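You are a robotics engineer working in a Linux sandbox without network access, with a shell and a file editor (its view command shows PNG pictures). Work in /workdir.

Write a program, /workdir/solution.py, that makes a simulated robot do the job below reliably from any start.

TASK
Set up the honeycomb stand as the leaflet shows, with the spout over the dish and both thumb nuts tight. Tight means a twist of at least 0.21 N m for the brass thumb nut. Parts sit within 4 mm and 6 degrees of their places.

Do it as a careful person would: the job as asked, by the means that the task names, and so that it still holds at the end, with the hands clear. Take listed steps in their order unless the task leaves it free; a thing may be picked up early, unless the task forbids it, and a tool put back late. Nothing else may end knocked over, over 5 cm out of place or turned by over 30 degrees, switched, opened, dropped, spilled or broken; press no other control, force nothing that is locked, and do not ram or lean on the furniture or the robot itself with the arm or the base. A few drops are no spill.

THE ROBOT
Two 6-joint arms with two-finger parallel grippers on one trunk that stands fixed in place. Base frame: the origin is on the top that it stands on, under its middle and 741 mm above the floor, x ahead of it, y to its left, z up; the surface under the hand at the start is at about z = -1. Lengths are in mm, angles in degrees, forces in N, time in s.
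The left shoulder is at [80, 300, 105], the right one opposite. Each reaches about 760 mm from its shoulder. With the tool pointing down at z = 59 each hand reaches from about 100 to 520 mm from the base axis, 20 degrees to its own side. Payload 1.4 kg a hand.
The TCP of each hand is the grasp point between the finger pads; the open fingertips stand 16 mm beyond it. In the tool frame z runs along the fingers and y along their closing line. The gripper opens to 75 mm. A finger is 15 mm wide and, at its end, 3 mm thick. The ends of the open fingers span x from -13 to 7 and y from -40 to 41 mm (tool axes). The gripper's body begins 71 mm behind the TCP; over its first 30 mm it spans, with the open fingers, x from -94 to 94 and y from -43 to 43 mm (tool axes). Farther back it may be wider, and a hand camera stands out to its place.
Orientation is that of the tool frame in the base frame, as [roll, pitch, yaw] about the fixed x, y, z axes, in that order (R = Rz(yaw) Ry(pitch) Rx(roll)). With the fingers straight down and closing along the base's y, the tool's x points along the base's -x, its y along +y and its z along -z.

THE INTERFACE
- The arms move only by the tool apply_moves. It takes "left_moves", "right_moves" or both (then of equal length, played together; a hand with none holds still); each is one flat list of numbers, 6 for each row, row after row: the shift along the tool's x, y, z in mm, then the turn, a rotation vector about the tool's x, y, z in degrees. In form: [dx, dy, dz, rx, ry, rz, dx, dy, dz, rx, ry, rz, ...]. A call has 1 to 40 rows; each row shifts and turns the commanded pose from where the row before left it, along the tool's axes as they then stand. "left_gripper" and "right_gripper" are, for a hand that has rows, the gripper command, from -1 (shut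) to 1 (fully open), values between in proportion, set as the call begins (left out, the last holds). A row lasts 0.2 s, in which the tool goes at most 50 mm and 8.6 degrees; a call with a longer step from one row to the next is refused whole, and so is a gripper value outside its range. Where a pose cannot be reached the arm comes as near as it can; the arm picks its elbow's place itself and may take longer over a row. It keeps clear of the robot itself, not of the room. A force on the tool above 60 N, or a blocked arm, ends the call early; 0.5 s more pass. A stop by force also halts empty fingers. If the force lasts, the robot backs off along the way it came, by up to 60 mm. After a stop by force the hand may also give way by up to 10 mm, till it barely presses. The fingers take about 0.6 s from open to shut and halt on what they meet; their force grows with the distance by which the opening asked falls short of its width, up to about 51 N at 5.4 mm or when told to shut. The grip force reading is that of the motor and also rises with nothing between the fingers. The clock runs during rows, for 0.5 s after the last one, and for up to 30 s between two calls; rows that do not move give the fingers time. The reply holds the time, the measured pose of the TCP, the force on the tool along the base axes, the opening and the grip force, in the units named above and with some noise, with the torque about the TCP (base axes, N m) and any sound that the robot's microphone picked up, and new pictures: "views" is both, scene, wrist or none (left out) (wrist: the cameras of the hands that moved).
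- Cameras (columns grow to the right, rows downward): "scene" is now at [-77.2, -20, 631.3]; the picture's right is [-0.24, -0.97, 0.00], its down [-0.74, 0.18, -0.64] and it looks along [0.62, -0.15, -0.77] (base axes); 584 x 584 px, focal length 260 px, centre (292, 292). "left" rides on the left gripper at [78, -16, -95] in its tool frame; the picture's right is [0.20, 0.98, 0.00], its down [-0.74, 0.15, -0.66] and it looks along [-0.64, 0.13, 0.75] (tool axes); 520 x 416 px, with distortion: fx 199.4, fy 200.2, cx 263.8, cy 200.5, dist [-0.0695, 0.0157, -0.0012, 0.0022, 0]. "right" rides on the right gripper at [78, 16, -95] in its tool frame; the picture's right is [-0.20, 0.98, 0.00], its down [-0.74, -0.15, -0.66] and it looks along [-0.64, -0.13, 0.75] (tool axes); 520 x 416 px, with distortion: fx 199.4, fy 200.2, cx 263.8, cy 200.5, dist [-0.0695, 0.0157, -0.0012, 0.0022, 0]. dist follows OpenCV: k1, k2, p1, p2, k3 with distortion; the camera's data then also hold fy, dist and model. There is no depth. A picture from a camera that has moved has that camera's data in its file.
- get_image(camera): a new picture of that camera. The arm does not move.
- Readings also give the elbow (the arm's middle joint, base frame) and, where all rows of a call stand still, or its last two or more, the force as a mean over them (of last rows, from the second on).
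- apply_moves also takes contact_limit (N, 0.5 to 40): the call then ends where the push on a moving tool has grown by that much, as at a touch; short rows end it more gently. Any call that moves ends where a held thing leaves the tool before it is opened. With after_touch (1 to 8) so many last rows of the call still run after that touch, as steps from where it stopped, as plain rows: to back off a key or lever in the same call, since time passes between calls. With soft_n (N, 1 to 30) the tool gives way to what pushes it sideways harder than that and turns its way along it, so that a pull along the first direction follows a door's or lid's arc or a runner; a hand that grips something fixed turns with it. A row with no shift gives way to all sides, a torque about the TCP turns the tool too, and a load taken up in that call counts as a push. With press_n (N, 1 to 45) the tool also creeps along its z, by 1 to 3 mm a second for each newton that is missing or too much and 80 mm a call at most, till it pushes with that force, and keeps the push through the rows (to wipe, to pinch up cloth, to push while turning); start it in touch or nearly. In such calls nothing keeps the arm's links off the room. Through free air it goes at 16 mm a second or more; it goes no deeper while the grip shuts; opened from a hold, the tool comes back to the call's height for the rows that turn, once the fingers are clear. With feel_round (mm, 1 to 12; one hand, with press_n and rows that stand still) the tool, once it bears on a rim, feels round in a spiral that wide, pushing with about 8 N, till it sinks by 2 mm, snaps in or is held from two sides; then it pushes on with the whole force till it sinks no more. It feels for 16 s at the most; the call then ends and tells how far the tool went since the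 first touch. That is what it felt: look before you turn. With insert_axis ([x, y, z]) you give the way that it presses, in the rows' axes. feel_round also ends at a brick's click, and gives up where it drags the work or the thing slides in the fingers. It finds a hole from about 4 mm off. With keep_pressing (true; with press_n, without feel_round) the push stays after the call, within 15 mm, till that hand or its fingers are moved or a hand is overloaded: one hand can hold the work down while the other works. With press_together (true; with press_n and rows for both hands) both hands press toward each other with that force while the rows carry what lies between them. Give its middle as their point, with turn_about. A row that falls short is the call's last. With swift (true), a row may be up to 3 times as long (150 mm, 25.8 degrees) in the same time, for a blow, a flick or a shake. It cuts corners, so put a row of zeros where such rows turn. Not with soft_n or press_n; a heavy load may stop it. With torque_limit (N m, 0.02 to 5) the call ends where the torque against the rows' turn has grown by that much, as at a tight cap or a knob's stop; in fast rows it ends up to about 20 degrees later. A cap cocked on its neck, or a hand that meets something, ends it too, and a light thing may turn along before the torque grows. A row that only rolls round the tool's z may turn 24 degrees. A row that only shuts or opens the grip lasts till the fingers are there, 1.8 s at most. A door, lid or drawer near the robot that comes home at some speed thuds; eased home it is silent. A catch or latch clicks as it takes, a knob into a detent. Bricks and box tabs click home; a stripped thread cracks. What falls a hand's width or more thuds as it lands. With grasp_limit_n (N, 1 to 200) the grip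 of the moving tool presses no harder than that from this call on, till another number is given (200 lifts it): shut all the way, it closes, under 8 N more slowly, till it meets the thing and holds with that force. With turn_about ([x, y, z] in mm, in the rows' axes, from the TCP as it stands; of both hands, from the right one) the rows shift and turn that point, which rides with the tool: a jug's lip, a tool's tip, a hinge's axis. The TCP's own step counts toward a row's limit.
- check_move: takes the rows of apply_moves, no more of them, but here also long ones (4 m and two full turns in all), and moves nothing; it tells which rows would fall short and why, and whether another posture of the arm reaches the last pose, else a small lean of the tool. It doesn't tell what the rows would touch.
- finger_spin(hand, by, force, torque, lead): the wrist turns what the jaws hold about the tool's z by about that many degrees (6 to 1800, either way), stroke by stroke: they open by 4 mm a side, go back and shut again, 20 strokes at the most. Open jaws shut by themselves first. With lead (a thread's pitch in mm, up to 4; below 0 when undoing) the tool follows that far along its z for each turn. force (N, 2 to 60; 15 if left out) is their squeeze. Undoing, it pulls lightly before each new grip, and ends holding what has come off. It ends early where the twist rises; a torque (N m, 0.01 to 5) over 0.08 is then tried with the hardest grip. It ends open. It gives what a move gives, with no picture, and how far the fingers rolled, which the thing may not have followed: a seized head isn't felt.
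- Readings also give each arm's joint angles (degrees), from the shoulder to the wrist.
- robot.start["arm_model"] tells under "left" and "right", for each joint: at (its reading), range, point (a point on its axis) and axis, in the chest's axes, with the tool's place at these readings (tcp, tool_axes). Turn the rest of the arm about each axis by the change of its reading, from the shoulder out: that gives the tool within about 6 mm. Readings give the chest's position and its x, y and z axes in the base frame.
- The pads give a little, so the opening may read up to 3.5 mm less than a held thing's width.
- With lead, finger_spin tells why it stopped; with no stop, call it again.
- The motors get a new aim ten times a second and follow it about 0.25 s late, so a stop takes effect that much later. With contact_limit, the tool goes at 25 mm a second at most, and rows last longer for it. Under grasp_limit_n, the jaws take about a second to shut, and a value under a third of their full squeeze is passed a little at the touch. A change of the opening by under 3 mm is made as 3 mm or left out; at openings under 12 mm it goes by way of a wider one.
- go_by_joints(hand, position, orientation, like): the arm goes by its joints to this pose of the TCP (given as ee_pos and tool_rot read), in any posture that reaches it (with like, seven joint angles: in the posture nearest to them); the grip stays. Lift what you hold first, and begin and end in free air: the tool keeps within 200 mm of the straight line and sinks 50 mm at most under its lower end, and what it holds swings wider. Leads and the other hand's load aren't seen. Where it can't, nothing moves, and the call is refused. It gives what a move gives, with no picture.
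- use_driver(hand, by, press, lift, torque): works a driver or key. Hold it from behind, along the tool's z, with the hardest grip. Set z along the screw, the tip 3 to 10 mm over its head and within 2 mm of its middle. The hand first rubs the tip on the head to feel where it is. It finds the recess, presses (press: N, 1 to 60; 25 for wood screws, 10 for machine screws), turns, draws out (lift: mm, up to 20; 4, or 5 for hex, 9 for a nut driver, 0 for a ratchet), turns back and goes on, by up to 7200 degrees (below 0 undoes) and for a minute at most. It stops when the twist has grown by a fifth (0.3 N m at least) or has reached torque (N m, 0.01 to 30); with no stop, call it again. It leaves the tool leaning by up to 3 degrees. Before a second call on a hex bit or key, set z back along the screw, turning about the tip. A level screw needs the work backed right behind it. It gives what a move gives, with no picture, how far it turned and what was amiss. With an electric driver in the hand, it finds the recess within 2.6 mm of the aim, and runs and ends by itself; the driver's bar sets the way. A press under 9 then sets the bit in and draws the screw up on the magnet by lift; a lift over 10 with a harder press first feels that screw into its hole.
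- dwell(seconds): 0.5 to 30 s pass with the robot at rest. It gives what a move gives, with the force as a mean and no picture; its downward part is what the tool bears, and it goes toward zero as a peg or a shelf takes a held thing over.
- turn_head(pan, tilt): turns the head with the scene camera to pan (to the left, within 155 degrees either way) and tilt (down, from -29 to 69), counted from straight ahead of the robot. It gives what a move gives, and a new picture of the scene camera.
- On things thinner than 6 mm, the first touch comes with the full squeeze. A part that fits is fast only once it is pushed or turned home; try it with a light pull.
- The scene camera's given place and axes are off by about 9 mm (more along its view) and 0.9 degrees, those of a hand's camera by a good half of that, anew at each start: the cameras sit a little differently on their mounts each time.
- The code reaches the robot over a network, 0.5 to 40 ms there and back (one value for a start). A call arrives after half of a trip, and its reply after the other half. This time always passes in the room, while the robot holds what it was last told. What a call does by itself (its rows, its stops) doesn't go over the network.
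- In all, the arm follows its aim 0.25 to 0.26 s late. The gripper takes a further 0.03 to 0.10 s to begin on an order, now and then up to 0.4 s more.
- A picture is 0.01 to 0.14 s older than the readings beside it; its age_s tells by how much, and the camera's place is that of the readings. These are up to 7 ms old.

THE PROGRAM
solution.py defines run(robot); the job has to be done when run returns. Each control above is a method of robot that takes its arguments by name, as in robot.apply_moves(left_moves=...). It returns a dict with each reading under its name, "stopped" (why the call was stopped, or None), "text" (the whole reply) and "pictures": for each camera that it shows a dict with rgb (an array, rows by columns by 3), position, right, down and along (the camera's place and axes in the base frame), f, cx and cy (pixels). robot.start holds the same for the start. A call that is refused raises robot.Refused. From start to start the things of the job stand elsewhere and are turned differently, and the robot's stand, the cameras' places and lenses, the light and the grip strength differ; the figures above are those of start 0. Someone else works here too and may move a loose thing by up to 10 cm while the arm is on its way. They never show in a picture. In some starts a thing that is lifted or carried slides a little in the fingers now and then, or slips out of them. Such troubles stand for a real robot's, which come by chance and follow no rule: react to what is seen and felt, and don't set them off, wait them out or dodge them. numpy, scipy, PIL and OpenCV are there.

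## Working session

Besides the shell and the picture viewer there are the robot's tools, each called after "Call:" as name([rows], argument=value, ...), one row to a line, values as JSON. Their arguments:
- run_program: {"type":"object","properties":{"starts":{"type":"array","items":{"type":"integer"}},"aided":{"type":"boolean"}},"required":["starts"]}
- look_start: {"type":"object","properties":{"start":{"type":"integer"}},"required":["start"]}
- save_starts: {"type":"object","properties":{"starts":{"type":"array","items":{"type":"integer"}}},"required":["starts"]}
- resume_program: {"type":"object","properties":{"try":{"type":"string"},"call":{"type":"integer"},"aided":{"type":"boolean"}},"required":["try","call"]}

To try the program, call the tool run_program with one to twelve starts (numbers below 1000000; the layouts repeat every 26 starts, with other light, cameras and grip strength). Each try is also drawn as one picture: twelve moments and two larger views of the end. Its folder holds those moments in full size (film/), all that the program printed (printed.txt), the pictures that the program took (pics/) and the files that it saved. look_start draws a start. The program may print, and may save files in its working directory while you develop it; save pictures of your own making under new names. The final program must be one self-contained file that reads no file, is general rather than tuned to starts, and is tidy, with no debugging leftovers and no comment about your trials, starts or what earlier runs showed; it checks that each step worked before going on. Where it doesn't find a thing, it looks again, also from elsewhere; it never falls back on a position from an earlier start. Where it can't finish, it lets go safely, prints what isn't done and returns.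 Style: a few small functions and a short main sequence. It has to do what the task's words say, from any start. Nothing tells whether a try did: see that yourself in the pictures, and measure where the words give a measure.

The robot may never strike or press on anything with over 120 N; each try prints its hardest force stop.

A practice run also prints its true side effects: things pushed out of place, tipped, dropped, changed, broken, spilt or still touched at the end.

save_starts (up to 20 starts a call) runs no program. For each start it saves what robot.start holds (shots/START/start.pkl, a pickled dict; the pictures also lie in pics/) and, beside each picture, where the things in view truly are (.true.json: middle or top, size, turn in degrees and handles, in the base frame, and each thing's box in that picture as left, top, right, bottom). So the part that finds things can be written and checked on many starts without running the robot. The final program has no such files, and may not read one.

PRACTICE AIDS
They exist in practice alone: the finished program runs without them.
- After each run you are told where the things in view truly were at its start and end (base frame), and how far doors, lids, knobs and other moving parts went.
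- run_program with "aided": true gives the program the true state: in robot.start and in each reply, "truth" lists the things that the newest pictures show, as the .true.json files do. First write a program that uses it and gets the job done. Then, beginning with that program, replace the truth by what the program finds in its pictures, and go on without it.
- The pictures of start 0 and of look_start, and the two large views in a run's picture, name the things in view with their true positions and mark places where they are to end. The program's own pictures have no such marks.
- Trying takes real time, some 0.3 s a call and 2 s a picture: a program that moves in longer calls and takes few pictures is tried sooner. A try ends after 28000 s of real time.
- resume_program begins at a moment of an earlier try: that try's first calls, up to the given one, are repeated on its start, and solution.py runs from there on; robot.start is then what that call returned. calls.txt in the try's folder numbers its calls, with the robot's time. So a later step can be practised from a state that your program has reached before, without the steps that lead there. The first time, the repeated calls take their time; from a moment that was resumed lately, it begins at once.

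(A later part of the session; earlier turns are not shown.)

```bash
cd /workdir && ls -la . src dev tmp | head -120 && wc -l src/*.py dev/*.py
```

```text
.:
total 112
drwxr-xr-x 10 agent agent  4096 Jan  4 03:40 .
drwxr-xr-x 22 root  root   4096 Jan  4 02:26 ..
drwxr-xr-x  2 agent agent  4096 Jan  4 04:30 __pycache__
drwxr-xr-x  2 agent agent  4096 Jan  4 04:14 dev
drwxr-xr-x  2 agent agent  4096 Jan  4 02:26 pics
drwxr-xr-x 41 agent agent  4096 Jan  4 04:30 runs
drwxr-xr-x 48 agent agent  4096 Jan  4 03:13 shots
-rw-r--r--  1 agent agent 68121 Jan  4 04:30 solution.py
drwxr-xr-x  2 agent agent  4096 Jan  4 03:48 src
drwxr-xr-x  3 agent agent  4096 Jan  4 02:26 start0
drwxr-xr-x  2 agent agent  4096 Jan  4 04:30 tmp

dev:
total 80
drwxr-xr-x  2 agent agent  4096 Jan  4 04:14 .
drwxr-xr-x 10 agent agent  4096 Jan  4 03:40 ..
-rw-r--r--  1 agent agent  3452 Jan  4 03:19 collect.py
-rw-r--r--  1 agent agent  4521 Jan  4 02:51 explore_common.py
-rw-r--r--  1 agent agent  2908 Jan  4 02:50 fitmodel.py
-rw-r--r--  1 agent agent  2855 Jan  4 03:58 harness.py
-rw-r--r--  1 agent agent  2233 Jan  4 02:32 kin.py
-rw-r--r--  1 agent agent   912 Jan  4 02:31 kin0.py
-rw-r--r--  1 agent agent   706 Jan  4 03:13 layouts.py
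-rw-r--r--  1 agent agent  4140 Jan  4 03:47 lib.py
-rw-r--r--  1 agent agent 10044 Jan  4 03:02 measure.py
-rwxr-xr-x  1 agent agent   368 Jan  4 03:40 mk.sh
-rw-r--r--  1 agent agent  1006 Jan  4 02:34 mont.py
-rwxr-xr-x  1 agent agent   143 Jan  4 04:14 o.sh
-rw-r--r--  1 agent agent  6214 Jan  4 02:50 sfm.py

src:
total 80
drwxr-xr-x  2 agent agent  4096 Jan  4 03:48 .
drwxr-xr-x 10 agent agent  4096 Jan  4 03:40 ..
-rw-r--r--  1 agent agent  7183 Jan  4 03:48 10_geometry.py
-rw-r--r--  1 agent agent  7965 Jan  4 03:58 20_parts.py
-rw-r--r--  1 agent agent  6353 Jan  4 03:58 30_arms.py
-rw-r--r--  1 agent agent 15845 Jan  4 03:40 40_vision.py
-rw-r--r--  1 agent agent  4127 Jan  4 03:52 45_room.py
-rw-r--r--  1 agent agent 11771 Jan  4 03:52 50_planning.py
-rw-r--r--  1 agent agent  8255 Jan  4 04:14 60_actions.py

tmp:
total 322480
drwxr-xr-x  2 agent agent      4096 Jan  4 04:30 .
drwxr-xr-x 10 agent agent      4096 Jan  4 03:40 ..
-rw-r--r--  1 agent agent   2906196 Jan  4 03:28 a.png
-rw-r--r--  1 agent agent       456 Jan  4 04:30 a.py
-rw-r--r--  1 agent agent   4024970 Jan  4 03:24 b.png
-rw-r--r--  1 agent agent      2460 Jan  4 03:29 det.py
-rw-r--r--  1 agent agent      5391 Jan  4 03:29 det_start0.pkl
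-rw-r--r--  1 agent agent      5391 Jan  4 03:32 det_start11.pkl
-rw-r--r--  1 agent agent      5472 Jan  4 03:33 det_start12.pkl
-rw-r--r--  1 agent agent      5391 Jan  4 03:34 det_start13.pkl
-rw-r--r--  1 agent agent      5550 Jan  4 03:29 det_start19.pkl
-rw-r--r--  1 agent agent      5550 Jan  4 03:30 det_start2.pkl
-rw-r--r--  1 agent agent      5391 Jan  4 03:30 det_start22.pkl
-rw-r--r--  1 agent agent      5628 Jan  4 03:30 det_start24.pkl
-rw-r--r--  1 agent agent      6174 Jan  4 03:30 det_start27.pkl
-rw-r--r--  1 agent agent      5313 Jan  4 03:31 det_start29.pkl
-rw-r--r--  1 agent agent      5472 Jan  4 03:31 det_start31.pkl
-rw-r--r--  1 agent agent      5391 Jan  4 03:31 det_start33.pkl
-rw-r--r--  1 agent agent      5313 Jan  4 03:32 det_start36.pkl
-rw-r--r--  1 agent agent      5550 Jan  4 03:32 det_start4.pkl
-rw-r--r--  1 agent agent      5784 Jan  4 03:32 det_start43.pkl
-rw-r--r--  1 agent agent      5472 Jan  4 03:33 det_start57.pkl
-rw-r--r--  1 agent agent      5313 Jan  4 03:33 det_start6.pkl
-rw-r--r--  1 agent agent      5550 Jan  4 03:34 det_start8.pkl
-rw-r--r--  1 agent agent       657 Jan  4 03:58 e1.py
-rw-r--r--  1 agent agent      3253 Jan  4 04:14 e2.py
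-rw-r--r--  1 agent agent      3751 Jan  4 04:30 e3.py
-rw-r--r--  1 agent agent      2907 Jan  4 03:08 feas.py
-rw-r--r--  1 agent agent 186921358 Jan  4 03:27 fingers.pkl
-rw-r--r--  1 agent agent      1000 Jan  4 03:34 links.py
-rw-r--r--  1 agent agent       494 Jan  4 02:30 list.py
-rw-r--r--  1 agent agent       682 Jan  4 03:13 list2.py
-rw-r--r--  1 agent agent  67102192 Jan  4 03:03 measured.pkl
-rw-r--r--  1 agent agent  67618118 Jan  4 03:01 merged.pkl
-rw-r--r--  1 agent agent      1390 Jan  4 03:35 o1.txt
-rw-r--r--  1 agent agent      1178 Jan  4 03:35 o2.txt
-rw-r--r--  1 agent agent      2435 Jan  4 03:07 ortho.py
-rw-r--r--  1 agent agent      1837 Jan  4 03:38 plan.py
-rw-r--r--  1 agent agent      7402 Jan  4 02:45 s14.txt
-rw-r--r--  1 agent agent       915 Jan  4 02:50 s7.txt
-rw-r--r--  1 agent agent      7394 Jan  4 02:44 s9.txt
-rw-r--r--  1 agent agent       455 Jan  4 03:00 show.py
-rw-r--r--  1 agent agent      1349 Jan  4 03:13 survey.py
-rw-r--r--  1 agent agent      2116 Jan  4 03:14 survey2.py
-rw-r--r--  1 agent agent       758 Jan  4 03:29 t.py
-rw-r--r--  1 agent agent   1388117 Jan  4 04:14 v.png
   176 src/10_geometry.py
   145 src/20_parts.py
   136 src/30_arms.py
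   283 src/40_vision.py
    79 src/45_room.py
   208 src/50_planning.py
   187 src/60_actions.py
    52 dev/collect.py
    79 dev/explore_common.py
    40 dev/fitmodel.py
    47 dev/harness.py
    42 dev/kin.py
    21 dev/kin0.py
    11 dev/layouts.py
    61 dev/lib.py
   115 dev/measure.py
    16 dev/mont.py
   115 dev/sfm.py
  1813 total
```

```bash
cd /workdir && cat src/10_geometry.py src/20_parts.py
```

```text
"""Sets up the honeycomb stand: dish, posts, gutter, comb frame, top bar and thumb nuts.

The robot calibrates its arms and cameras on what it sees, finds the parts by their edges, plans
grasps and paths on box models, and steers each part home with both hand cameras.
Lengths are in mm, angles in degrees. Poses are 4 x 4 matrices in a frame with the table at z = 0.
"""
import contextlib
import functools
import itertools

import cv2
import numpy as np
from scipy import fft
from scipy.sparse.csgraph import dijkstra
from scipy.spatial.distance import cdist
from scipy.spatial.transform import Rotation

cv2.setNumThreads(1)
RNG = np.random.default_rng(0)
X, Y, Z = np.eye(3)


class Trouble(Exception):
    """A step did not work."""


# ---------------------------------------------------------------- poses

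def pose(shift=(0, 0, 0), turn=(0, 0, 0)):
    """Poses from shifts and rotation vectors; both may be stacked."""
    shift, turn = np.broadcast_arrays(np.asarray(shift, float), np.radians(turn))
    T = np.zeros(shift.shape[:-1] + (4, 4))
    T[..., :3, :3] = Rotation.from_rotvec(turn.reshape(-1, 3).copy()).as_matrix().reshape(T.shape[:-2] + (3, 3))
    T[..., :3, 3], T[..., 3, 3] = shift, 1
    return T


def euler(shift, roll_pitch_yaw):
    return pose(shift, Rotation.from_euler("xyz", roll_pitch_yaw, True).as_rotvec(degrees=True))


def shifted(axis, by):
    return pose(np.multiply.outer(by, axis))


def turned(axis, by):
    return pose(turn=np.multiply.outer(by, axis))


def inv(T):
    out = np.zeros_like(T)
    out[..., :3, :3] = np.swapaxes(T[..., :3, :3], -1, -2)
    out[..., :3, 3:], out[..., 3, 3] = -out[..., :3, :3] @ T[..., :3, 3:], 1
    return out


def apply(T, points):
    return np.asarray(points) @ np.swapaxes(T[..., :3, :3], -1, -2) + (T[..., None, :3, 3] if T.ndim > 2 else T[:3, 3])


def twist(T):
    """Shift and rotation vector of one pose."""
    return np.r_[T[:3, 3], Rotation.from_matrix(T[:3, :3]).as_rotvec(degrees=True)]


def screws(T):
    """Columns: how the room's origin moves and turns (radians) per mm and per degree along the axes of T."""
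    spin = np.radians(T[:3, :3])
    return np.block([[T[:3, :3], np.cross(T[:3, 3], spin.T).T], [0 * spin, spin]])


def norm(v):
    return np.sqrt(np.einsum("...i,...i", v, v))


def unit(v):
    return v / (norm(v)[..., None] + 1e-12)


def line(A, B, mm, degrees=4):
    """Poses from just after A to B in even steps."""
    d = twist(inv(A) @ B)
    n = int(max(norm(d[:3]) / mm, norm(d[3:]) / degrees)) + 1
    share = np.arange(1, n + 1)[:, None] / n
    return A @ pose(share * d[:3], share * d[3:])


# ---------------------------------------------------------------- kinematics

SIDE = {"left": 1, "right": -1}
LINKS = np.array([(60, 0, 64), (20, 0, 41), (0, 0, 264), (245, 0, 60), (74, 0, 0), (0, 0, 0)], float)
AXES = [2, 1, 1, 1, 2, 0]
RANGE = np.array([(-145, 145), (-70, 115), (-70, 85), (-88, 88), (-80, 80), (-118, 118)], float)
FLANGE = pose((166.25, 0, -44), (0, 90, 0))
MASSES = np.array([0.1, 1.24, 0.85, 0.46, 0.35, 0.5])
MASS_CENTRES = np.array([(0, 0, 20), (0, 0, 132), (120, 0, 55), (50, 0, 20), (30, 0, 0), (85, 0, -10)], float)
GIVE = np.array([0, 0.06, 0.07, 0.25, 0.9, 0.8])  # degrees per N m that the motors don't see


def frames(hand, q):
    """Frames of the six links and the tool for (stacked) joint angles."""
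    q = np.radians(q)
    T, out = shifted(Y, 300 * SIDE[hand]), []
    for k, (link, axis) in enumerate(zip(LINKS, AXES)):
        S = np.tile(np.eye(4), q.shape[:-1] + (1, 1))
        a, b = (axis + 1) % 3, (axis + 2) % 3
        S[..., a, a] = S[..., b, b] = np.cos(q[..., k])
        S[..., b, a], S[..., a, b], S[..., :3, 3] = np.sin(q[..., k]), -np.sin(q[..., k]), link
        T = T @ S
        out.append(T)
    return np.stack(out + [T @ FLANGE], -3)


def angles(hand, T):
    """Joint angles for (stacked) tool poses; out of reach, the elbow leaves its range."""
    W = T @ inv(FLANGE)
    x, y, z = np.moveaxis(W[..., :3, 3] - (60, 300 * SIDE[hand], 105), -1, 0)
    swing = np.arctan2(y, x)
    c, s = np.cos(swing)[..., None], np.sin(swing)[..., None]
    ahead, across = c * W[..., 0, :3] + s * W[..., 1, :3], c * W[..., 1, :3] - s * W[..., 0, :3]
    pitch = np.arctan2(-W[..., 2, 0], ahead[..., 0])
    r, z = np.hypot(x, y) - 20 - 74 * np.cos(pitch), z + 74 * np.sin(pitch)
    upper, fore, far = 264, np.hypot(245, 60), np.hypot(r, z)
    shoulder = np.arctan2(r, z) - np.arccos(np.clip((upper ** 2 + far ** 2 - fore ** 2) / (2 * upper * far), -1, 1))
    slope = np.arctan2(upper * np.cos(shoulder) - z, r - upper * np.sin(shoulder)) + np.arctan2(60, 245)
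    return np.degrees(np.stack([swing, shoulder, slope - shoulder, pitch - slope,
                                np.arcsin(np.clip(across[..., 0], -1, 1)),
                                np.arctan2(-across[..., 2], across[..., 1])], -1))


def joint_screws(F):
    return np.transpose([screws(F[k])[:, 3 + axis] for k, axis in enumerate(AXES)])


def leeway(q):
    """Degrees to the nearest joint limit, or to where the wrist gets too near the first joint's axis."""
    upper, fore, hand = np.moveaxis(np.radians(np.cumsum(q[..., 1:4], -1)), -1, 0)
    out = 20 + 264 * np.sin(upper) + 245 * np.cos(fore) + 60 * np.sin(fore) + 74 * np.cos(hand)
    return np.minimum(np.minimum(q - RANGE[:, 0], RANGE[:, 1] - q).min(-1), (out - 60) / 6)


def sag(q):
    """How far each joint gives under the arm's weight."""
    F = frames("left", q)[..., :6, :3, :]
    centres = np.einsum("...kij,kj->...ki", F[..., :3], MASS_CENTRES) + F[..., 3]
    beyond = np.triu(np.ones((6, 6))) * MASSES
    lever = beyond @ centres - beyond.sum(1)[:, None] * F[..., 3]
    axes = np.einsum("...kij,kj->...ki", F[..., :3], np.eye(3)[AXES])
    return GIVE * 9.81e-3 * (lever[..., 0] * axes[..., 1] - lever[..., 1] * axes[..., 0])


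def beads(*chains):
    """Overlapping spheres (x, y, z, radius) along chains of such spheres."""
    out = []
    for chain in chains:
        chain = np.array(chain, float)
        out.append(chain[:1])
        for a, b in zip(chain, chain[1:]):
            out.append(np.linspace(a, b, int(norm((b - a)[:3]) / max(0.65 * (a[3] + b[3]), 10)) + 2)[1:])
    return np.vstack(out)


FINGER = beads([(4, 2, 13, 3), (-5, 12, -57, 13), (-82, 13, -59, 13), (-38, 9, -32, 9), (-1, 2, 11, 3)],
               [(-18, 9, -28, 9)])
PALM = beads(*[[(-1, y, -75, 12), (-83, y, -75, 12)] for y in (-28, 0, 28)],
             [(-44, 0, -105, 31), (-44, 0, -185, 34)], [(-82, 0, -97, 14)])
CAMERA = beads([(-8, -5, -122, 7), (66, -15, -114, 7)], [(89, -18, -109, 19)])
LIMBS = {0: beads([(15, 0, 41, 50)]), 1: beads([(0, 0, 60, 38), (0, 0, 264, 40)]),
         2: beads([(245, 0, 60, 36), (25, 0, 55, 40)]), 3: beads([(40, 0, 40, 30), (74, 0, 65, 38)])}


def hand_spheres(hand, opening):
    """Centres and radii of the hand in its tool frame, for (stacked) openings."""
    spheres = np.vstack([FINGER, FINGER * (1, -1, 1, 1), PALM, CAMERA * (1, SIDE[hand], 1, 1)])
    share = np.repeat((0.5, -0.5, 0), (len(FINGER), len(FINGER), len(PALM) + len(CAMERA)))
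    return spheres[:, :3] + np.multiply.outer(opening, np.outer(share, Y)), spheres[:, 3]
# ---------------------------------------------------------------- the parts

def box(x0, x1, y0, y1, z0, z1, T=np.eye(4)):
    """A solid as its pose and its half sizes."""
    return T @ pose(((x0 + x1) / 2, (y0 + y1) / 2, (z0 + z1) / 2)), np.abs([x1 - x0, y1 - y0, z1 - z0]) / 2


def drum(r, z0, z1):
    return [box(-0.92 * r, 0.92 * r, -0.38 * r, 0.38 * r, z0, z1, turned(Z, a)) for a in (0, 45, 90, 135)]


def edges(*corners, bulge=(0, 0)):
    """Samples (point, step, bulge) along a polyline. A bulge makes it the outline of a round body."""
    out = []
    for a, b in zip(np.array(corners, float), np.array(corners[1:], float)):
        n = int(norm(b - a) / 2.5) + 1
        share = (np.arange(n)[:, None] + 0.5) / n
        out.append(np.c_[a + share * (b - a), np.tile((b - a) / n, (n, 1)), np.interp(share, (0, 1), bulge)])
    return out


def loop(outline, z):
    return edges(*[(x, y, z) for x, y in outline + outline[:1]])


def prism(outline, z0, z1):
    return loop(outline, z0) + loop(outline, z1) + [edges((x, y, z0), (x, y, z1))[0] for x, y in outline]


def rectangle(a, b, x=0, y=0):
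    return [(x - a, y - b), (x + a, y - b), (x + a, y + b), (x - a, y + b)]


def circle(r, x=0, y=0):
    return [(x + r * np.cos(a), y + r * np.sin(a)) for a in np.linspace(0, 2 * np.pi, int(r) + 9)[1:]]


def flanks(x, z0, z1, r0, r1):
    return edges((x, 0, z0), (x, 0, z1), bulge=(r0, r1)) + edges((x, 0, z1), (x, 0, z0), bulge=(r1, r0))


class Shape:
    """Solids, visible edges, tint (warm, light, dark), the turn about z that leaves it the same,
    its other resting turns, where it can be pinched (centre, closing line, width), and its weight."""

    def __init__(self, name, solids, lines, tint, period=360, tumbles=(), pinches=(), weight=0):
        self.name, self.tint, self.period, self.pinches, self.weight = name, np.float32(tint), period, pinches, weight
        self.solids, self.halves = map(np.array, zip(*solids))
        self.edges = np.vstack(lines)
        self.corners = apply(self.solids, self.halves[:, None] * list(itertools.product((-1, 1), repeat=3)))
        self.centre = (self.corners.min((0, 1)) + self.corners.max((0, 1))) / 2
        self.radius = norm(self.corners - self.centre).max()
        points = np.vstack([apply(T, list(itertools.product(*[np.linspace(-h, h, int(h / 11) + 2) for h in half])))
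                            for T, half in solids])
        self.points = points[np.unique(points // 12, axis=0, return_index=True)[1]]
        turns = pose(turn=[(0, 0, 0), *tumbles]) @ pose(-self.centre)
        self.rests = [shifted(Z, -apply(T, self.corners)[..., 2].min()) @ T for T in turns]


BOTH = (1, -1)
WARM, LIGHT, DARK = np.eye(3)
BASE = Shape("base", [box(-150, 150, -79, 79, 0, 28)],
             prism(rectangle(150, 79), 0, 28) + loop(circle(31, y=-42), 34) + loop(circle(27, y=-42), 34)
             + loop(rectangle(11.4, 23.4, 110, 29), 28) + loop(rectangle(11.4, 23.4, -110, 29), 28), WARM)
DISH = Shape("dish", drum(29, 24, 34) + drum(26, 0, 24),
             loop(circle(30), 34) + loop(circle(27), 34) + loop(circle(26), 0) + flanks(0, 0, 34, 26, 30),
             LIGHT - WARM, 0, [180 * X],
             [((28 * x, 28 * y, 24), (x, y, 0), 3) for x, y in circle(1)] + [((0, 0, 24), (x, y, 0), 59) for x, y in circle(1)], 0.5)
POST = Shape("post", [box(-11, 3, -23, 23, 0, 190), box(-11, 11, -23, 23, 0, 66), box(-6.1, -1.9, -2.1, 2.1, 190, 209)]
             + [box(-11, 11, 13 * s, 23 * s, 0, 190) for s in BOTH],
             [edges((x, y, 2), (x, y, 190))[0] for x, y in rectangle(11, 23)] + loop(rectangle(11, 23), 2)
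             + loop([(11, 15), (11, 23), (-11, 23), (-11, -23), (11, -23), (11, -15), (3, -15), (3, 15)], 190)
             + edges((11, 13, 186), (11, 13, 66), (11, -13, 66), (11, -13, 186)) + flanks(-4, 191, 209, 3, 3),
             WARM, 360, [90 * Y, -90 * Y, 90 * X, -90 * X],
             [((0, 0, z), Y, 46) for z in (60, 90, 120, 150, 178)] + [((0, 0, 52), X, 22)]
             + [((0, 13 * s, z), X, 22) for z in (90, 130, 175) for s in BOTH], 1.1)
TRAY = [(10, -43), (94, 0), (94, 43), (-94, 43), (-94, 0), (-10, -43)]
GUTTER = Shape("gutter", [box(-94, 94, 41, 43, 0, 22), box(-94, 94, 0, 43, 0, 2)]
               + [solid for s in BOTH for solid in (
                   box(92 * s, 94 * s, 0, 43, 0, 22), box(92 * s, 106 * s, 9, 33, 0, 22),
                   box(-47, 47, 0, 2, 0, 22, pose((52 * s, -21.5, 0), 27.1 * s * Z)),
                   box(-47, 47, 0, 40, 0, 2, pose((52 * s, -21.5, 0), 27.1 * s * Z)))],
               edges(*[(x, y, 22) for x, y in TRAY]) + loop(TRAY, 0) + [edges((x, y, 0), (x, y, 22))[0] for x, y in TRAY]
               + edges(*[(x, y, 22) for x, y in ((9, -41.2), (92, 1.2), (92, 41), (-92, 41), (-92, 1.2), (-9, -41.2))])
               + prism(rectangle(6, 12, 100, 21), 0, 22) + prism(rectangle(6, 12, -100, 21), 0, 22),
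               0.3 * LIGHT - WARM, 360, [180 * X, -90 * X],
               [((x, 42, 13), Y, 2) for x in (-70, -35, 0, 35, 70)]
               + [((x * s, 0.512 * x - 47, 13), (43 * s, -84, 0), 2) for x in (22, 45, 68) for s in BOTH], 1)
FRAME = Shape("comb frame", [box(-106, 106, -12, 12, 0, 100)],
              prism(rectangle(106, 12), 0, 100) + edges((-98, 12, 10), (-98, 12, 90), (98, 12, 90), (98, 12, 10))
              + edges((-98, -12, 10), (-98, -12, 90), (98, -12, 90), (98, -12, 10)), WARM, 180, [90 * X],
              [((x, 0, 94), Y, 24) for x in range(-80, 81, 20)], 3)
BAR = Shape("top bar", [box(-127, 127, -18, 18, 0, 12)],
            prism(rectangle(127, 18), 0, 12) + [e for s in BOTH for z in (0, 12) for e in loop(circle(3.8, 114 * s), z)],
            WARM, 180, [90 * X],
            [((x, 0, 8), Y, 36) for x in range(-90, 91, 30)] + [((x, 6 * s, 6), Z, 12) for x in (-60, 0, 60) for s in BOTH], 0.7)
NUT = Shape("thumb nut", drum(14, 0, 16),
            [e for r in (13.8, 2.8) for z in (0, 16) for e in loop(circle(r), z)] + flanks(0, 0, 16, 13.8, 13.8),
            WARM, 0, [90 * X], [((0, 0, 10), (x, y, 0), 27) for x, y in circle(9)[:9]], 0.4)
CRADLE = Shape("comb holder", [box(-115, 115, -40, 40, 0, 22)], prism(rectangle(115, 40), 0, 22), DARK, 180)
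BLOCK = Shape("post holder", [box(-75, 75, -40, 40, 0, 28)], prism(rectangle(75, 40), 0, 28), DARK, 180, [90 * X, 90 * Y])
LEAFLET = Shape("leaflet", [box(-210, 210, 0, 4, 0, 303, pose((0, -127, 1), -29.2 * X))],
                edges((-211, -127, 1), (211, -127, 1), (211, 21, 266), (-211, 21, 266), (-211, -127, 1)), LIGHT)
PLATE = Shape("arm plate", [box(-40, 40, -104, 104, 0, 12)], prism(rectangle(40, 104), 0, 12), DARK)


class Unknown:
    """Six numbers that pictures can correct, and how far off they may be."""

    def __init__(self, *spread):
        self.value, self.spread = np.zeros(6), np.repeat(spread, 6 // len(spread)).astype(float)

    def pose(self):
        return pose(self.value[:3], self.value[3:])


class Thing:
    """A part that lies in the room, or rides on an arm's tool or on another part."""

    def __init__(self, shape, T):
        self.shape = shape
        self.put(T)

    def put(self, T, on=None, spread=(1, 1)):
        self.on, self.error = on, Unknown(*spread)
        self.pivot = pose(0 * Z if isinstance(on, Arm) else T[:3, 3] if on else apply(T, self.shape.centre))
        self.offset = inv(self.pivot) @ T

    def doubt(self, *spread):
        self.put(self.local(), self.on, spread)
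        return self

    def local(self):
        return self.pivot @ self.error.pose() @ self.offset

    def pose(self):
        return self.on.pose() @ self.local() if self.on else self.local()

    def middle(self):
        return apply(self.pose(), self.shape.centre)

    def chain(self, view):
        """Its pose when the view was taken, and how each unknown moves it."""
        under, moves = self.on.chain(view) if self.on else (np.eye(4), {})
        return under @ self.local(), {**moves, self.error: screws(under @ self.pivot @ self.error.pose())}
```

```bash
cd /workdir && cat src/30_arms.py src/40_vision.py
```

```text
# ---------------------------------------------------------------- the arms

MOUNT = {"left": euler((76.7, -15.6, -95), (-41.05, 0, 78.3)), "right": euler((76.7, 15.6, -95), (-41.05, 0, 101.7))}
STIFFNESS = np.radians([80, 80, 80, 10, 10, 10]) * 1000  # N mm per degree
PLAY, SLACK = np.array([0.11, 0, 0, 0, 0, 0]), np.array([0.1, 0.06, 0.06, 0.1, 0.12, 0.15])


class Stance:
    """An arm's readings while it rests, and how far off they are in postures like this one."""

    def __init__(self, arm, q):
        self.arm, self.q, self.slack = arm, q, arm.slack

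    def joints(self):
        q = self.q + self.arm.offsets.value + self.slack.value
        return q + sag(q)


class Arm:
    """One arm with its calibration. Joint angles are true ones, unless they are called read or aimed."""

    def __init__(self, room, hand):
        self.room, self.hand, self.seat = room, hand, pose((60, 300 * SIDE[hand], 0))
        self.foot, self.offsets = Unknown(10, 1.2), Unknown(0.1, 0.7, 0.7, 2.5, 2.5, 2.5)
        self.mount, self.slack = Unknown(3, 3, 5, 0.4, 0.4, 0.4), Unknown(*SLACK)
        self.aim = self.goal = self.reading(room.robot.start)
        self.stance, self.trim = Stance(self, self.aim), np.zeros(6)
        self.note(room.robot.start)

    @property
    def other(self):
        return next(arm for arm in self.room.arms if arm is not self)

    @property
    def load(self):
        return next((thing for thing in self.room.things if thing.on is self), None)

    def reading(self, reply):
        return angles(self.hand, euler(reply[self.hand + "_ee_pos"], reply[self.hand + "_tool_rot"]))

    def note(self, reply):
        self.read, self.opening = self.reading(reply), reply[self.hand + "_gripper_width"]
        self.stance = Stance(self, np.clip(self.stance.q, self.read - PLAY, self.read + PLAY))

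    def stand(self):
        return self.seat @ self.foot.pose() @ inv(self.seat)

    def frames(self, q):
        return self.stand() @ frames(self.hand, q)

    def solve(self, T):
        return angles(self.hand, inv(self.stand()) @ T)

    def leeway(self, q):
        return leeway(q - self.offsets.value)

    def pose(self):
        return self.frames(self.stance.joints())[6]

    def chain(self, view):
        """The tool's pose when the view was taken, and how each unknown moves it."""
        stance = view.stances[self]
        F = self.frames(stance.joints())
        moves = joint_screws(F)
        return F[6], {self.foot: screws(self.seat @ self.foot.pose()), self.offsets: moves, stance.slack: moves}

    def spheres(self, q, opening, load=None):
        """Centres and radii: the load, the hand, then the links from the wrist back to the shoulder."""
        F = self.frames(q)
        bodies = [(6, apply(load.local(), load.shape.points), np.full(len(load.shape.points), 2))] if load else []
        bodies += [(6, *hand_spheres(self.hand, opening))] + [(k, LIMBS[k][:, :3], LIMBS[k][:, 3]) for k in (3, 2, 1, 0)]
        return (np.concatenate([apply(F[..., k, :, :], centres) for k, centres, _ in bodies], -2),
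                np.concatenate([radii for _, _, radii in bodies]))

    def body(self):
        return np.c_[self.spheres(self.stance.joints(), self.opening, self.load)]

    def strain(self, q, force, at):
        """How far the springy joints must be aimed beyond q to exert a force at a point of the tool's frame."""
        F = self.frames(q)
        return np.degrees(np.r_[force, np.cross(apply(F[6], at), force)] @ joint_screws(F)) / STIFFNESS

    def send(self, aims, opening=None, **options):
        """Aims at one set of joint angles per row."""
        if opening is not None:
            options[self.hand + "_gripper"] = float(np.clip(opening / 37.5 - 1, -1, 1))
        aims = np.vstack([self.aim, np.clip(aims, *RANGE.T)])
        sizes = [norm(step.reshape(2, 3)) / (47, 8.1) for step in steps(self.hand, aims)]
        aims = np.vstack([np.linspace(a, b, int(size.max()) + 2)[1:] for a, b, size in zip(aims, aims[1:], sizes)])
        for part in np.array_split(aims, (len(aims) + 39) // 40):
            rows = steps(self.hand, np.vstack([self.aim, part]))
            reply = self.room.call("apply_moves", **{self.hand + "_moves": rows.ravel().tolist()}, **options)
            self.aim = part[-1]
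            if reply["stopped"] or "out of reach" in reply["text"]:
                self.halt(reply)
                raise Trouble(reply["stopped"] or "out of reach")

    def halt(self, reply):
        """Aims the arm at where it stands, as its aim is not known after a call that ended early."""
        self.aim, self.goal, self.trim = self.read, self.stance.joints(), np.zeros(6)
        with contextlib.suppress(self.room.robot.Refused):
            self.room.call("go_by_joints", hand=self.hand, position=reply[self.hand + "_ee_pos"],
                           orientation=reply[self.hand + "_tool_rot"], like=reply[self.hand + "_joint angles"])

    def play(self, path, opening=None, push=0, **options):
        """Moves through joint angles, bearing the load's weight."""
        path, load = np.array(path), self.load
        aims = path - sag(path) - self.offsets.value + self.trim + push
        if load:
            aims += [self.strain(q, load.shape.weight * Z, apply(load.local(), load.shape.centre)) for q in path]
        self.goal = path[-1]
        self.send(aims, opening, **options)

    def anchor(self, share=0.7):
        """From now on, makes up for how far the arm has come to rest from its goal."""
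        miss = share * (self.goal - self.stance.joints())
        self.trim, self.goal = self.trim + miss, self.goal - miss

    def glide(self, T, mm=8, **options):
        """Moves the tool in a straight line."""
        path = self.solve(line(self.frames(self.goal)[6], T, mm))
        if self.leeway(path).min() < -4:
            raise Trouble("out of reach")
        self.play(path, **options)


def steps(hand, q):
    """The rows that lead through joint angles."""
    T = frames(hand, q)[:, 6]
    return np.array([twist(step) for step in inv(T[:-1]) @ T[1:]])


def ramp(a, b, mm=40):
    """Joint angles that ease from a to b."""
    size = norm(steps("left", np.linspace(a, b, 9)).reshape(-1, 2, 3)).max(0) / (mm, mm / 5.5)
    return a + np.outer(0.5 - 0.5 * np.cos(np.linspace(0, np.pi, int(12.5 * size.max()) + 3)[1:]), b - a)
# ---------------------------------------------------------------- seeing

POLE = beads([(-5, 0, 30, 52), (-5, 0, 75, 48)], [(-10, 0, 115, 24), (-140, 0, 480, 24)], [(-110, 0, 590, 95)])
OPPONENT = np.float32([(0.33, 0.34, 0.33), (0.7, 0, -0.7), (0.35, -0.7, 0.35)])


class View:
    """A picture with the arms' stances at that moment."""

    def __init__(self, picture, arms, arm=None, mount=None):
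        self.arm, self.mount = arm, arm.mount if arm else mount
        self.stances, self.openings = {a: a.stance for a in arms}, {a: a.opening for a in arms}
        self.rgb = np.ascontiguousarray(picture["rgb"], np.uint8)
        self.image = cv2.GaussianBlur(np.float32(self.rgb) @ OPPONENT.T, (0, 0), 0.6)
        self.focal = np.array([picture["f"], picture.get("fy", picture["f"])])
        self.centre, self.dist = np.array([picture["cx"], picture["cy"]]) - 0.5, np.array(picture.get("dist", np.zeros(5)))
        self.given, self.slack = pose(picture["position"]), Unknown(0.5, 0.1)
        self.given[:3, :3] = Rotation.from_matrix(np.c_[picture["right"], picture["down"], picture["along"]]).as_matrix()

    def chain(self):
        """The camera's pose, and how each unknown moves it."""
        if self.arm:
            tool, moves = self.arm.chain(self)
            C = tool @ MOUNT[self.arm.hand] @ self.mount.pose()
        else:
            C = self.given @ self.slack.pose() @ self.mount.pose()
            moves = {self.slack: screws(C)}
        return C, {**moves, self.mount: screws(C)}

    def project(self, points):
        """Pixels of points in the camera's frame, and which of them lie in the picture."""
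        k1, k2, p1, p2 = map(float, self.dist[:4])
        depth = np.maximum(points[..., 2], 1)
        x, y = points[..., 0] / depth, points[..., 1] / depth
        r2 = np.minimum(x * x + y * y, 9)
        scale = 1 + r2 * (k1 + k2 * r2) + 2 * (p1 * y + p2 * x)
        u = (x * scale + p2 * r2) * float(self.focal[0]) + float(self.centre[0])
        v = (y * scale + p1 * r2) * float(self.focal[1]) + float(self.centre[1])
        inside = (depth > 20) & (r2 < 3.5) & (u > 3) & (v > 3) & (u < self.rgb.shape[1] - 4) & (v < self.rgb.shape[0] - 4)
        return np.stack([u, v], -1), inside

    def rays(self, pixels):
        flat = cv2.undistortPoints(((pixels - self.centre) / self.focal)[:, None], np.eye(3), self.dist)[:, 0]
        return unit(np.c_[flat, np.ones(len(flat))])

    def blockers(self, things):
        """All that can hide something: solids and spheres."""
        spheres = [np.c_[a.spheres(s.joints(), self.openings[a])] for a, s in self.stances.items()]
        return [(t.chain(self)[0], t.shape) for t in things], np.vstack(spheres + [POLE])


def free_length(eye, rays, placed, spheres):
    """How far each ray from the eye gets."""
    to = spheres[:, :3] - eye
    along = rays @ to.T
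    hit = (along ** 2 > norm(to) ** 2 - spheres[:, 3] ** 2) & (along > 30)
    length = np.where(hit, along - spheres[:, 3], 1e4).min(1, initial=1e4)
    for T, shape in placed:
        to = apply(T, shape.centre) - eye
        near = (rays @ to) ** 2 > to @ to - shape.radius ** 2
        if near.any():
            A = inv(T @ shape.solids)
            way = A[:, :3, :3] @ rays[near].T + 1e-9
            middle, half = -apply(A, eye[None]).transpose(0, 2, 1) / way, np.abs((shape.halves[..., None] - 0.3) / way)
            enter, leave = (middle - half).max(1), (middle + half).min(1)
            length[near] = np.minimum(length[near], np.where((leave > enter) & (enter > 0), enter, 1e4).min(0))
    return length


def outline(view, C, T, shape, blockers):
    """A part's visible edge samples, some pixels apart: points, pixels and the edges' directions in the picture."""
    points, steps = apply(T, shape.edges[:, :3]), shape.edges[:, 3:6] @ T[:3, :3].T
    points += shape.edges[:, 6:] * unit(np.cross(steps, points - C[:3, 3]))
    (pixels, ahead), (inside, _) = view.project(apply(inv(C), np.array([points, points + steps])))
    keep = np.flatnonzero(np.diff(np.cumsum(norm(ahead - pixels) * inside) // 3.5, prepend=0))
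    sight = points[keep] - C[:3, 3]
    keep = keep[free_length(C[:3, 3], unit(sight), *blockers) > norm(sight) - 0.5]
    return points[keep], pixels[keep], unit(ahead - pixels)[keep]


def crossings(view, pixels, along, reach):
    """Offsets and strengths of the six clearest edges that run beside each sample."""
    across = along[:, ::-1] * (1, -1)
    offsets = np.arange(-reach - 2, reach + 2.1, 0.5)
    rows = [cv2.remap(view.image, np.float32((pixels + side * along)[:, None] + across[:, None] * offsets[:, None]),
                      None, cv2.INTER_CUBIC, borderMode=cv2.BORDER_REPLICATE) for side in (-1.5, 0, 1.5)]
    mean = sum(rows) / 3
    slope, skew = norm(mean[:, 2:] - mean[:, :-2]), norm(rows[2] - rows[0])[:, 2:-2] / 3
    a, b, c = slope[:, :-2], slope[:, 1:-1], slope[:, 2:]
    clutter = cv2.blur(slope, (21, 1))[:, 1:-1]
    strength = ((b > a) & (b >= c)) * b ** 2 / (b ** 2 + (1.2 + 0.8 * clutter) ** 2 + (3 * skew) ** 2)
    place = offsets[2:-2] + np.clip(0.25 * (c - a) / np.maximum(2 * b - a - c, 1e-6), -0.5, 0.5)
    best = np.argsort(-strength, 1)[:, :6]
    return np.take_along_axis(place, best, 1), np.take_along_axis(strength, best, 1) ** 2


def columns(free, moves, against):
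    """How the free unknowns, in units of their spread, move one body against another."""
    zero = np.zeros((6, 6))
    return np.hstack([(moves.get(u, zero) - against.get(u, zero)) * u.spread for u in free])


def edge_terms(views, things, scenery, free, loose):
    """For all visible samples: pixels per unknown, the edges found beside them, and whose samples they are."""
    terms = [(np.zeros((0, 6 * len(free))), np.zeros((0, 6)), np.zeros((0, 6)), np.zeros(0, int))]
    for view in views:
        (C, camera_moves), blockers = view.chain(), view.blockers({*scenery, *things})
        for k, thing in enumerate(things):
            T, moves = thing.chain(view)
            points, pixels, along = outline(view, C, T, thing.shape, blockers)
            if len(points):
                nudged = view.project(apply(inv(C), points[:, None] + 0.1 * np.eye(3)))[0]
                push = 10 * np.einsum("nij,nj->ni", nudged - pixels[:, None], along[:, ::-1] * (1, -1))
                J = np.c_[push, np.cross(points, push)] @ columns(free, moves, camera_moves)
                reach = int(np.clip(2 * loose * norm(J).max(), 3, 24))
                terms.append((J, *crossings(view, pixels, along, reach), np.full(len(J), k)))
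    return [np.concatenate(t) for t in zip(*terms)]


def align(J, offsets, strengths, H, g, starts):
    """Draws the samples onto the edges from many starts at once. Gives the best step and how well each sample fits."""
    steps = RNG.normal(size=(starts, len(g))) * np.linspace(0, 1.4, starts)[:, None] ** 0.5
    for blur in (3, 3, 2, 2, 1.4, 1.4, 1, 1, 0.7, 0.6, 0.6)[0 if starts > 1 else 5:]:
        miss = offsets - (steps @ J.T)[..., None]
        pull = strengths * np.exp(-0.5 * (miss / blur) ** 2)
        fit = pull.sum(-1)
        score = np.log(fit + 0.15).sum(1) + steps @ g - 0.5 * (steps @ H * steps).sum(1)
        order = np.argsort(-score)[:1 + len(steps) * (blur > 0.6) * 3 // 4]
        share = 0.6 / (fit[order] + 0.15) / blur ** 2
        ahead = (share * (pull * offsets).sum(-1)[order]) @ J + g
        steps = np.linalg.solve(J.T * (share * fit[order])[:, None] @ J + H, ahead[..., None])[..., 0]
    return steps[0], np.minimum(fit[order[0]], 1)


def advance(free, step):
    for unknown, part in zip(free, step.reshape(-1, 6)):
        unknown.value += part * unknown.spread


def prior(free):
    return np.eye(6 * len(free)), -np.concatenate([u.value / u.spread for u in free])


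def slacks(views):
    return list(dict.fromkeys(u for v in views for u in [s.slack for s in v.stances.values()] + [v.slack] * (not v.arm)))


def fit(views, things, scenery, also=(), known=prior, rounds=(1, 0.3, 0)):
    """Corrects the things' poses, and other unknowns too. Gives for each thing its fit (0 to 1) and its sample count."""
    free = [t.error for t in things] + list(also)
    for loose in rounds:
        J, offsets, strengths, owner = edge_terms(views, things, scenery, free, loose)
        step, fits = align(J, offsets, strengths, *known(free), 1 + int(40 * loose ** 2))
        advance(free, step)
    counts = np.bincount(owner, minlength=len(things))
    return np.bincount(owner, fits, len(things)) / (counts + 3), counts


def landmarks(views):
    """Pairs of views with their rays to the same spots in the room."""
    sift, found, pairs = cv2.SIFT_create(900, contrastThreshold=0.02, enable_precise_upscale=True), [], []
    for view in views:
        spots, looks = sift.detectAndCompute(cv2.cvtColor(view.rgb, cv2.COLOR_RGB2GRAY), None)
        if len(spots) > 10:
            rays, C = view.rays(np.array([s.pt for s in spots])), view.chain()[0]
            room = free_length(C[:3, 3], rays @ C[:3, :3].T, [], view.blockers([])[1] + (0, 0, 0, 5)) > 2000
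            found.append((view, rays[room], unit(np.sqrt(looks[room]))))
    for (v, a, first), (w, b, second) in itertools.combinations(found, 2):
        if min(len(a), len(b)) > 10:
            apart = 1 - first @ second.T
            mate, two = apart.argmin(1), np.partition(apart, 1, axis=1)
            good = (two[:, 0] < 0.55 * two[:, 1]) & (apart.argmin(0)[mate] == np.arange(len(a)))
            if good.sum() > 7:
                pairs.append((v, w, a[good], b[mate[good]]))
    return pairs


def landmark_terms(pairs, free, tolerance):
    """Normal equations that make the rays of each landmark meet."""
    H, g = prior(free)
    chains = {view: view.chain() for view in {view for pair in pairs for view in pair[:2]}}
    for v, w, a, b in pairs:
        (A, first), (B, second) = chains[v], chains[w]
        a, b, t = a @ A[:3, :3].T, b @ B[:3, :3].T, (B - A)[:3, 3]
        scale = 200 / (np.hypot(norm(np.cross(t, a)), norm(np.cross(t, b))) + 1)
        normal = np.cross(a, b)
        miss, push = scale * (normal @ t), normal - np.outer(normal @ unit(t), unit(t))
        J = scale[:, None] * np.c_[push, np.cross(B[:3, 3], push) + np.cross(b, np.cross(t, a))]
        weighted, S = 2 * J.T * (tolerance / (tolerance ** 2 + miss ** 2)) ** 2, columns(free, second, first)
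        H, g = H + S.T @ (weighted @ J) @ S, g - S.T @ (weighted @ miss)
    return H, g


CELL = 4
GRID = np.stack(np.meshgrid(np.arange(-80, 944, CELL), np.arange(-864, 864, CELL), [0], indexing="ij"), -1)[:, :, 0]


def overheads(views, scenery):
    """Gives a function: for a height, the tints and edge directions that the views agree on over the table."""
    prepared = []
    for view in views:
        C, (rows, cols) = view.chain()[0], view.rgb.shape[:2]
        rays = view.rays(np.mgrid[0:rows:4, 0:cols:4][::-1].reshape(2, -1).T + 1.5) @ C[:3, :3].T
        length = free_length(C[:3, 3], rays, *view.blockers(scenery))
        ground = C[:3, 3] + rays * C[2, 3] / np.maximum(-rays[:, 2:], 1e-3)
        bare = (length > 2000) & (np.abs(ground[:, 0] - 300) < 260) & (np.abs(ground[:, 1]) < 560)
        if bare.sum() > 50:
            rgb = (view.rgb + 8.0) / (np.median(view.rgb[::4, ::4].reshape(-1, 3)[bare], 0) + 8)
            warm, light = np.clip(2 * np.log(rgb[..., 0] / rgb[..., 2]) - 0.25, 0, 1), np.log(rgb.mean(2))
            tints = np.dstack([warm, np.clip(2.5 * light - 0.3, 0, 1) * (1 - warm), np.clip(-1.6 * light - 0.3, 0, 1) * (1 - warm)])
            depth = cv2.resize(cv2.erode(np.float32(length).reshape(view.rgb[::4, ::4].shape[:2]), None), (cols, rows),
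                               interpolation=cv2.INTER_NEAREST)
            prepared.append((view, np.float32(inv(C)), np.float32(np.dstack([tints, depth]))))

    @functools.cache
    def overhead(z):
        tints, grain, count = 0, 0, 1.0
        for view, A, layers in prepared:
            points = apply(A, np.float32(GRID + z * Z))
            pixels, inside = view.project(points)
            layers, image = (cv2.remap(m, pixels, None, cv2.INTER_LINEAR, borderMode=cv2.BORDER_REPLICATE) for m in (layers, view.image))
            seen = inside & (layers[..., 3] > norm(points))
            slope = cv2.Sobel(image, -1, 0, 1, scale=1 / 8) + 1j * cv2.Sobel(image, -1, 1, 0, scale=1 / 8)
            doubled = np.einsum("ijk,ijk->ij", slope, slope)
            tints, grain, count = tints + layers[..., :3] * seen[..., None], grain + seen * doubled / (np.abs(doubled) + 40), count + seen
        return tints / count[..., None], grain / count
    return overhead


def candidates(shape, rest, overhead, count):
    """The likeliest poses of a shape that lies on the table in the given way, with their scores."""
    def stamp(points, values, blur):
        template = np.zeros(GRID.shape[:2], np.complex64)
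        np.add.at(template, tuple(np.rint(points[:, :2] / CELL).astype(int).T), values)
        return np.conj(fft.fft2(template)) * blur

    blur = np.float32(np.exp(-16 * (fft.fftfreq(len(GRID))[:, None] ** 2 + fft.fftfreq(GRID.shape[1]) ** 2)))
    top = apply(rest, shape.corners[0])[:, 2].max()
    points, steps = apply(rest, shape.edges[:, :3]), unit(shape.edges[:, 3:6]) @ rest[:3, :3].T
    rim = (np.abs(points[:, 2] - top) < 7) & (np.abs(steps[:, 2]) < 0.5)
    layers = [(fft.fft2(overhead(round(top))[1]), points[rim], -(steps[rim, 0] + 1j * steps[rim, 1]) ** 2 / rim.sum(), 2)]
    flat = np.mgrid[-230:231:3, -130:131:3, 0:1].reshape(3, -1).T
    levels = np.arange(top, 10, -55)
    for z in levels:
        gap = box_gaps(flat + (z - 2) * Z, rest @ shape.solids, shape.halves)
        core, halo = gap < 1, (gap > 5) & (gap < 14)
        values = 0.6 * (core / core.sum() - 0.7 * halo / halo.sum()) / len(levels)
        layers.append((fft.fft2(overhead(round(z))[0] @ shape.tint), flat[core | halo], values[core | halo], 0))
    yaws = np.arange(0, max(shape.period, 1) if abs(rest[2, 2]) > 0.9 else 360, min(800 / norm(points[:, :2]).max(), 30))
    scores = np.array([fft.ifft2(sum(spectrum * stamp(apply(turned(Z, yaw), at), values * np.exp(1j * spin * np.radians(yaw)), blur)
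                                     for spectrum, at, values, spin in layers)).real for yaw in yaws], np.float32)
    for _ in range(count):
        k, i, j = np.unravel_index(scores.argmax(), scores.shape)
        yield scores[k, i, j], pose(GRID[i, j], yaws[k] * Z) @ rest
        scores[np.cos(np.radians(yaws - yaws[k])) > 0.7, max(i - 6, 0):i + 7, max(j - 6, 0):j + 7] = -1


def box_gaps(points, solids, halves):
    """Distance from each point to the nearest solid."""
    return norm(np.maximum(np.abs(apply(inv(solids), points)) - halves[:, None], 0)).min(0)


def overlaps(thing, others):
    core = apply(thing.pose(), 0.7 * thing.shape.edges[::5, :3] + 0.3 * thing.shape.centre)
    return any(box_gaps(core, o.pose() @ o.shape.solids, o.shape.halves).min() == 0 for o in others)


def lying(thing, mm, degrees):
    """Lets a fit shift the thing on its support and turn it about the vertical."""
    return thing.doubt(mm, mm, 0.05, 0.02, 0.02, degrees)


def search(shape, rests, views, overhead, scenery, count):
    """The best match for a shape on the table, and how well it fits."""
    best, best_score, best_fit = None, -1, 0
    guesses = sorted((c for rest in rests for c in candidates(shape, rest, overhead, count)), key=lambda c: -c[0])
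    for score, T in guesses[:count + 3 * len(rests) - 3]:
        thing = lying(Thing(shape, T), 4, min(450 / norm(shape.corners[..., :2]).max(), 20))
        if score > 0.5 * guesses[0][0] and not overlaps(thing, scenery):
            quality = fit(views, [thing], scenery)[0][0]
            if quality + 0.3 * score > best_score:
                best, best_score, best_fit = thing, quality + 0.3 * score, quality
    return best, best_fit
```

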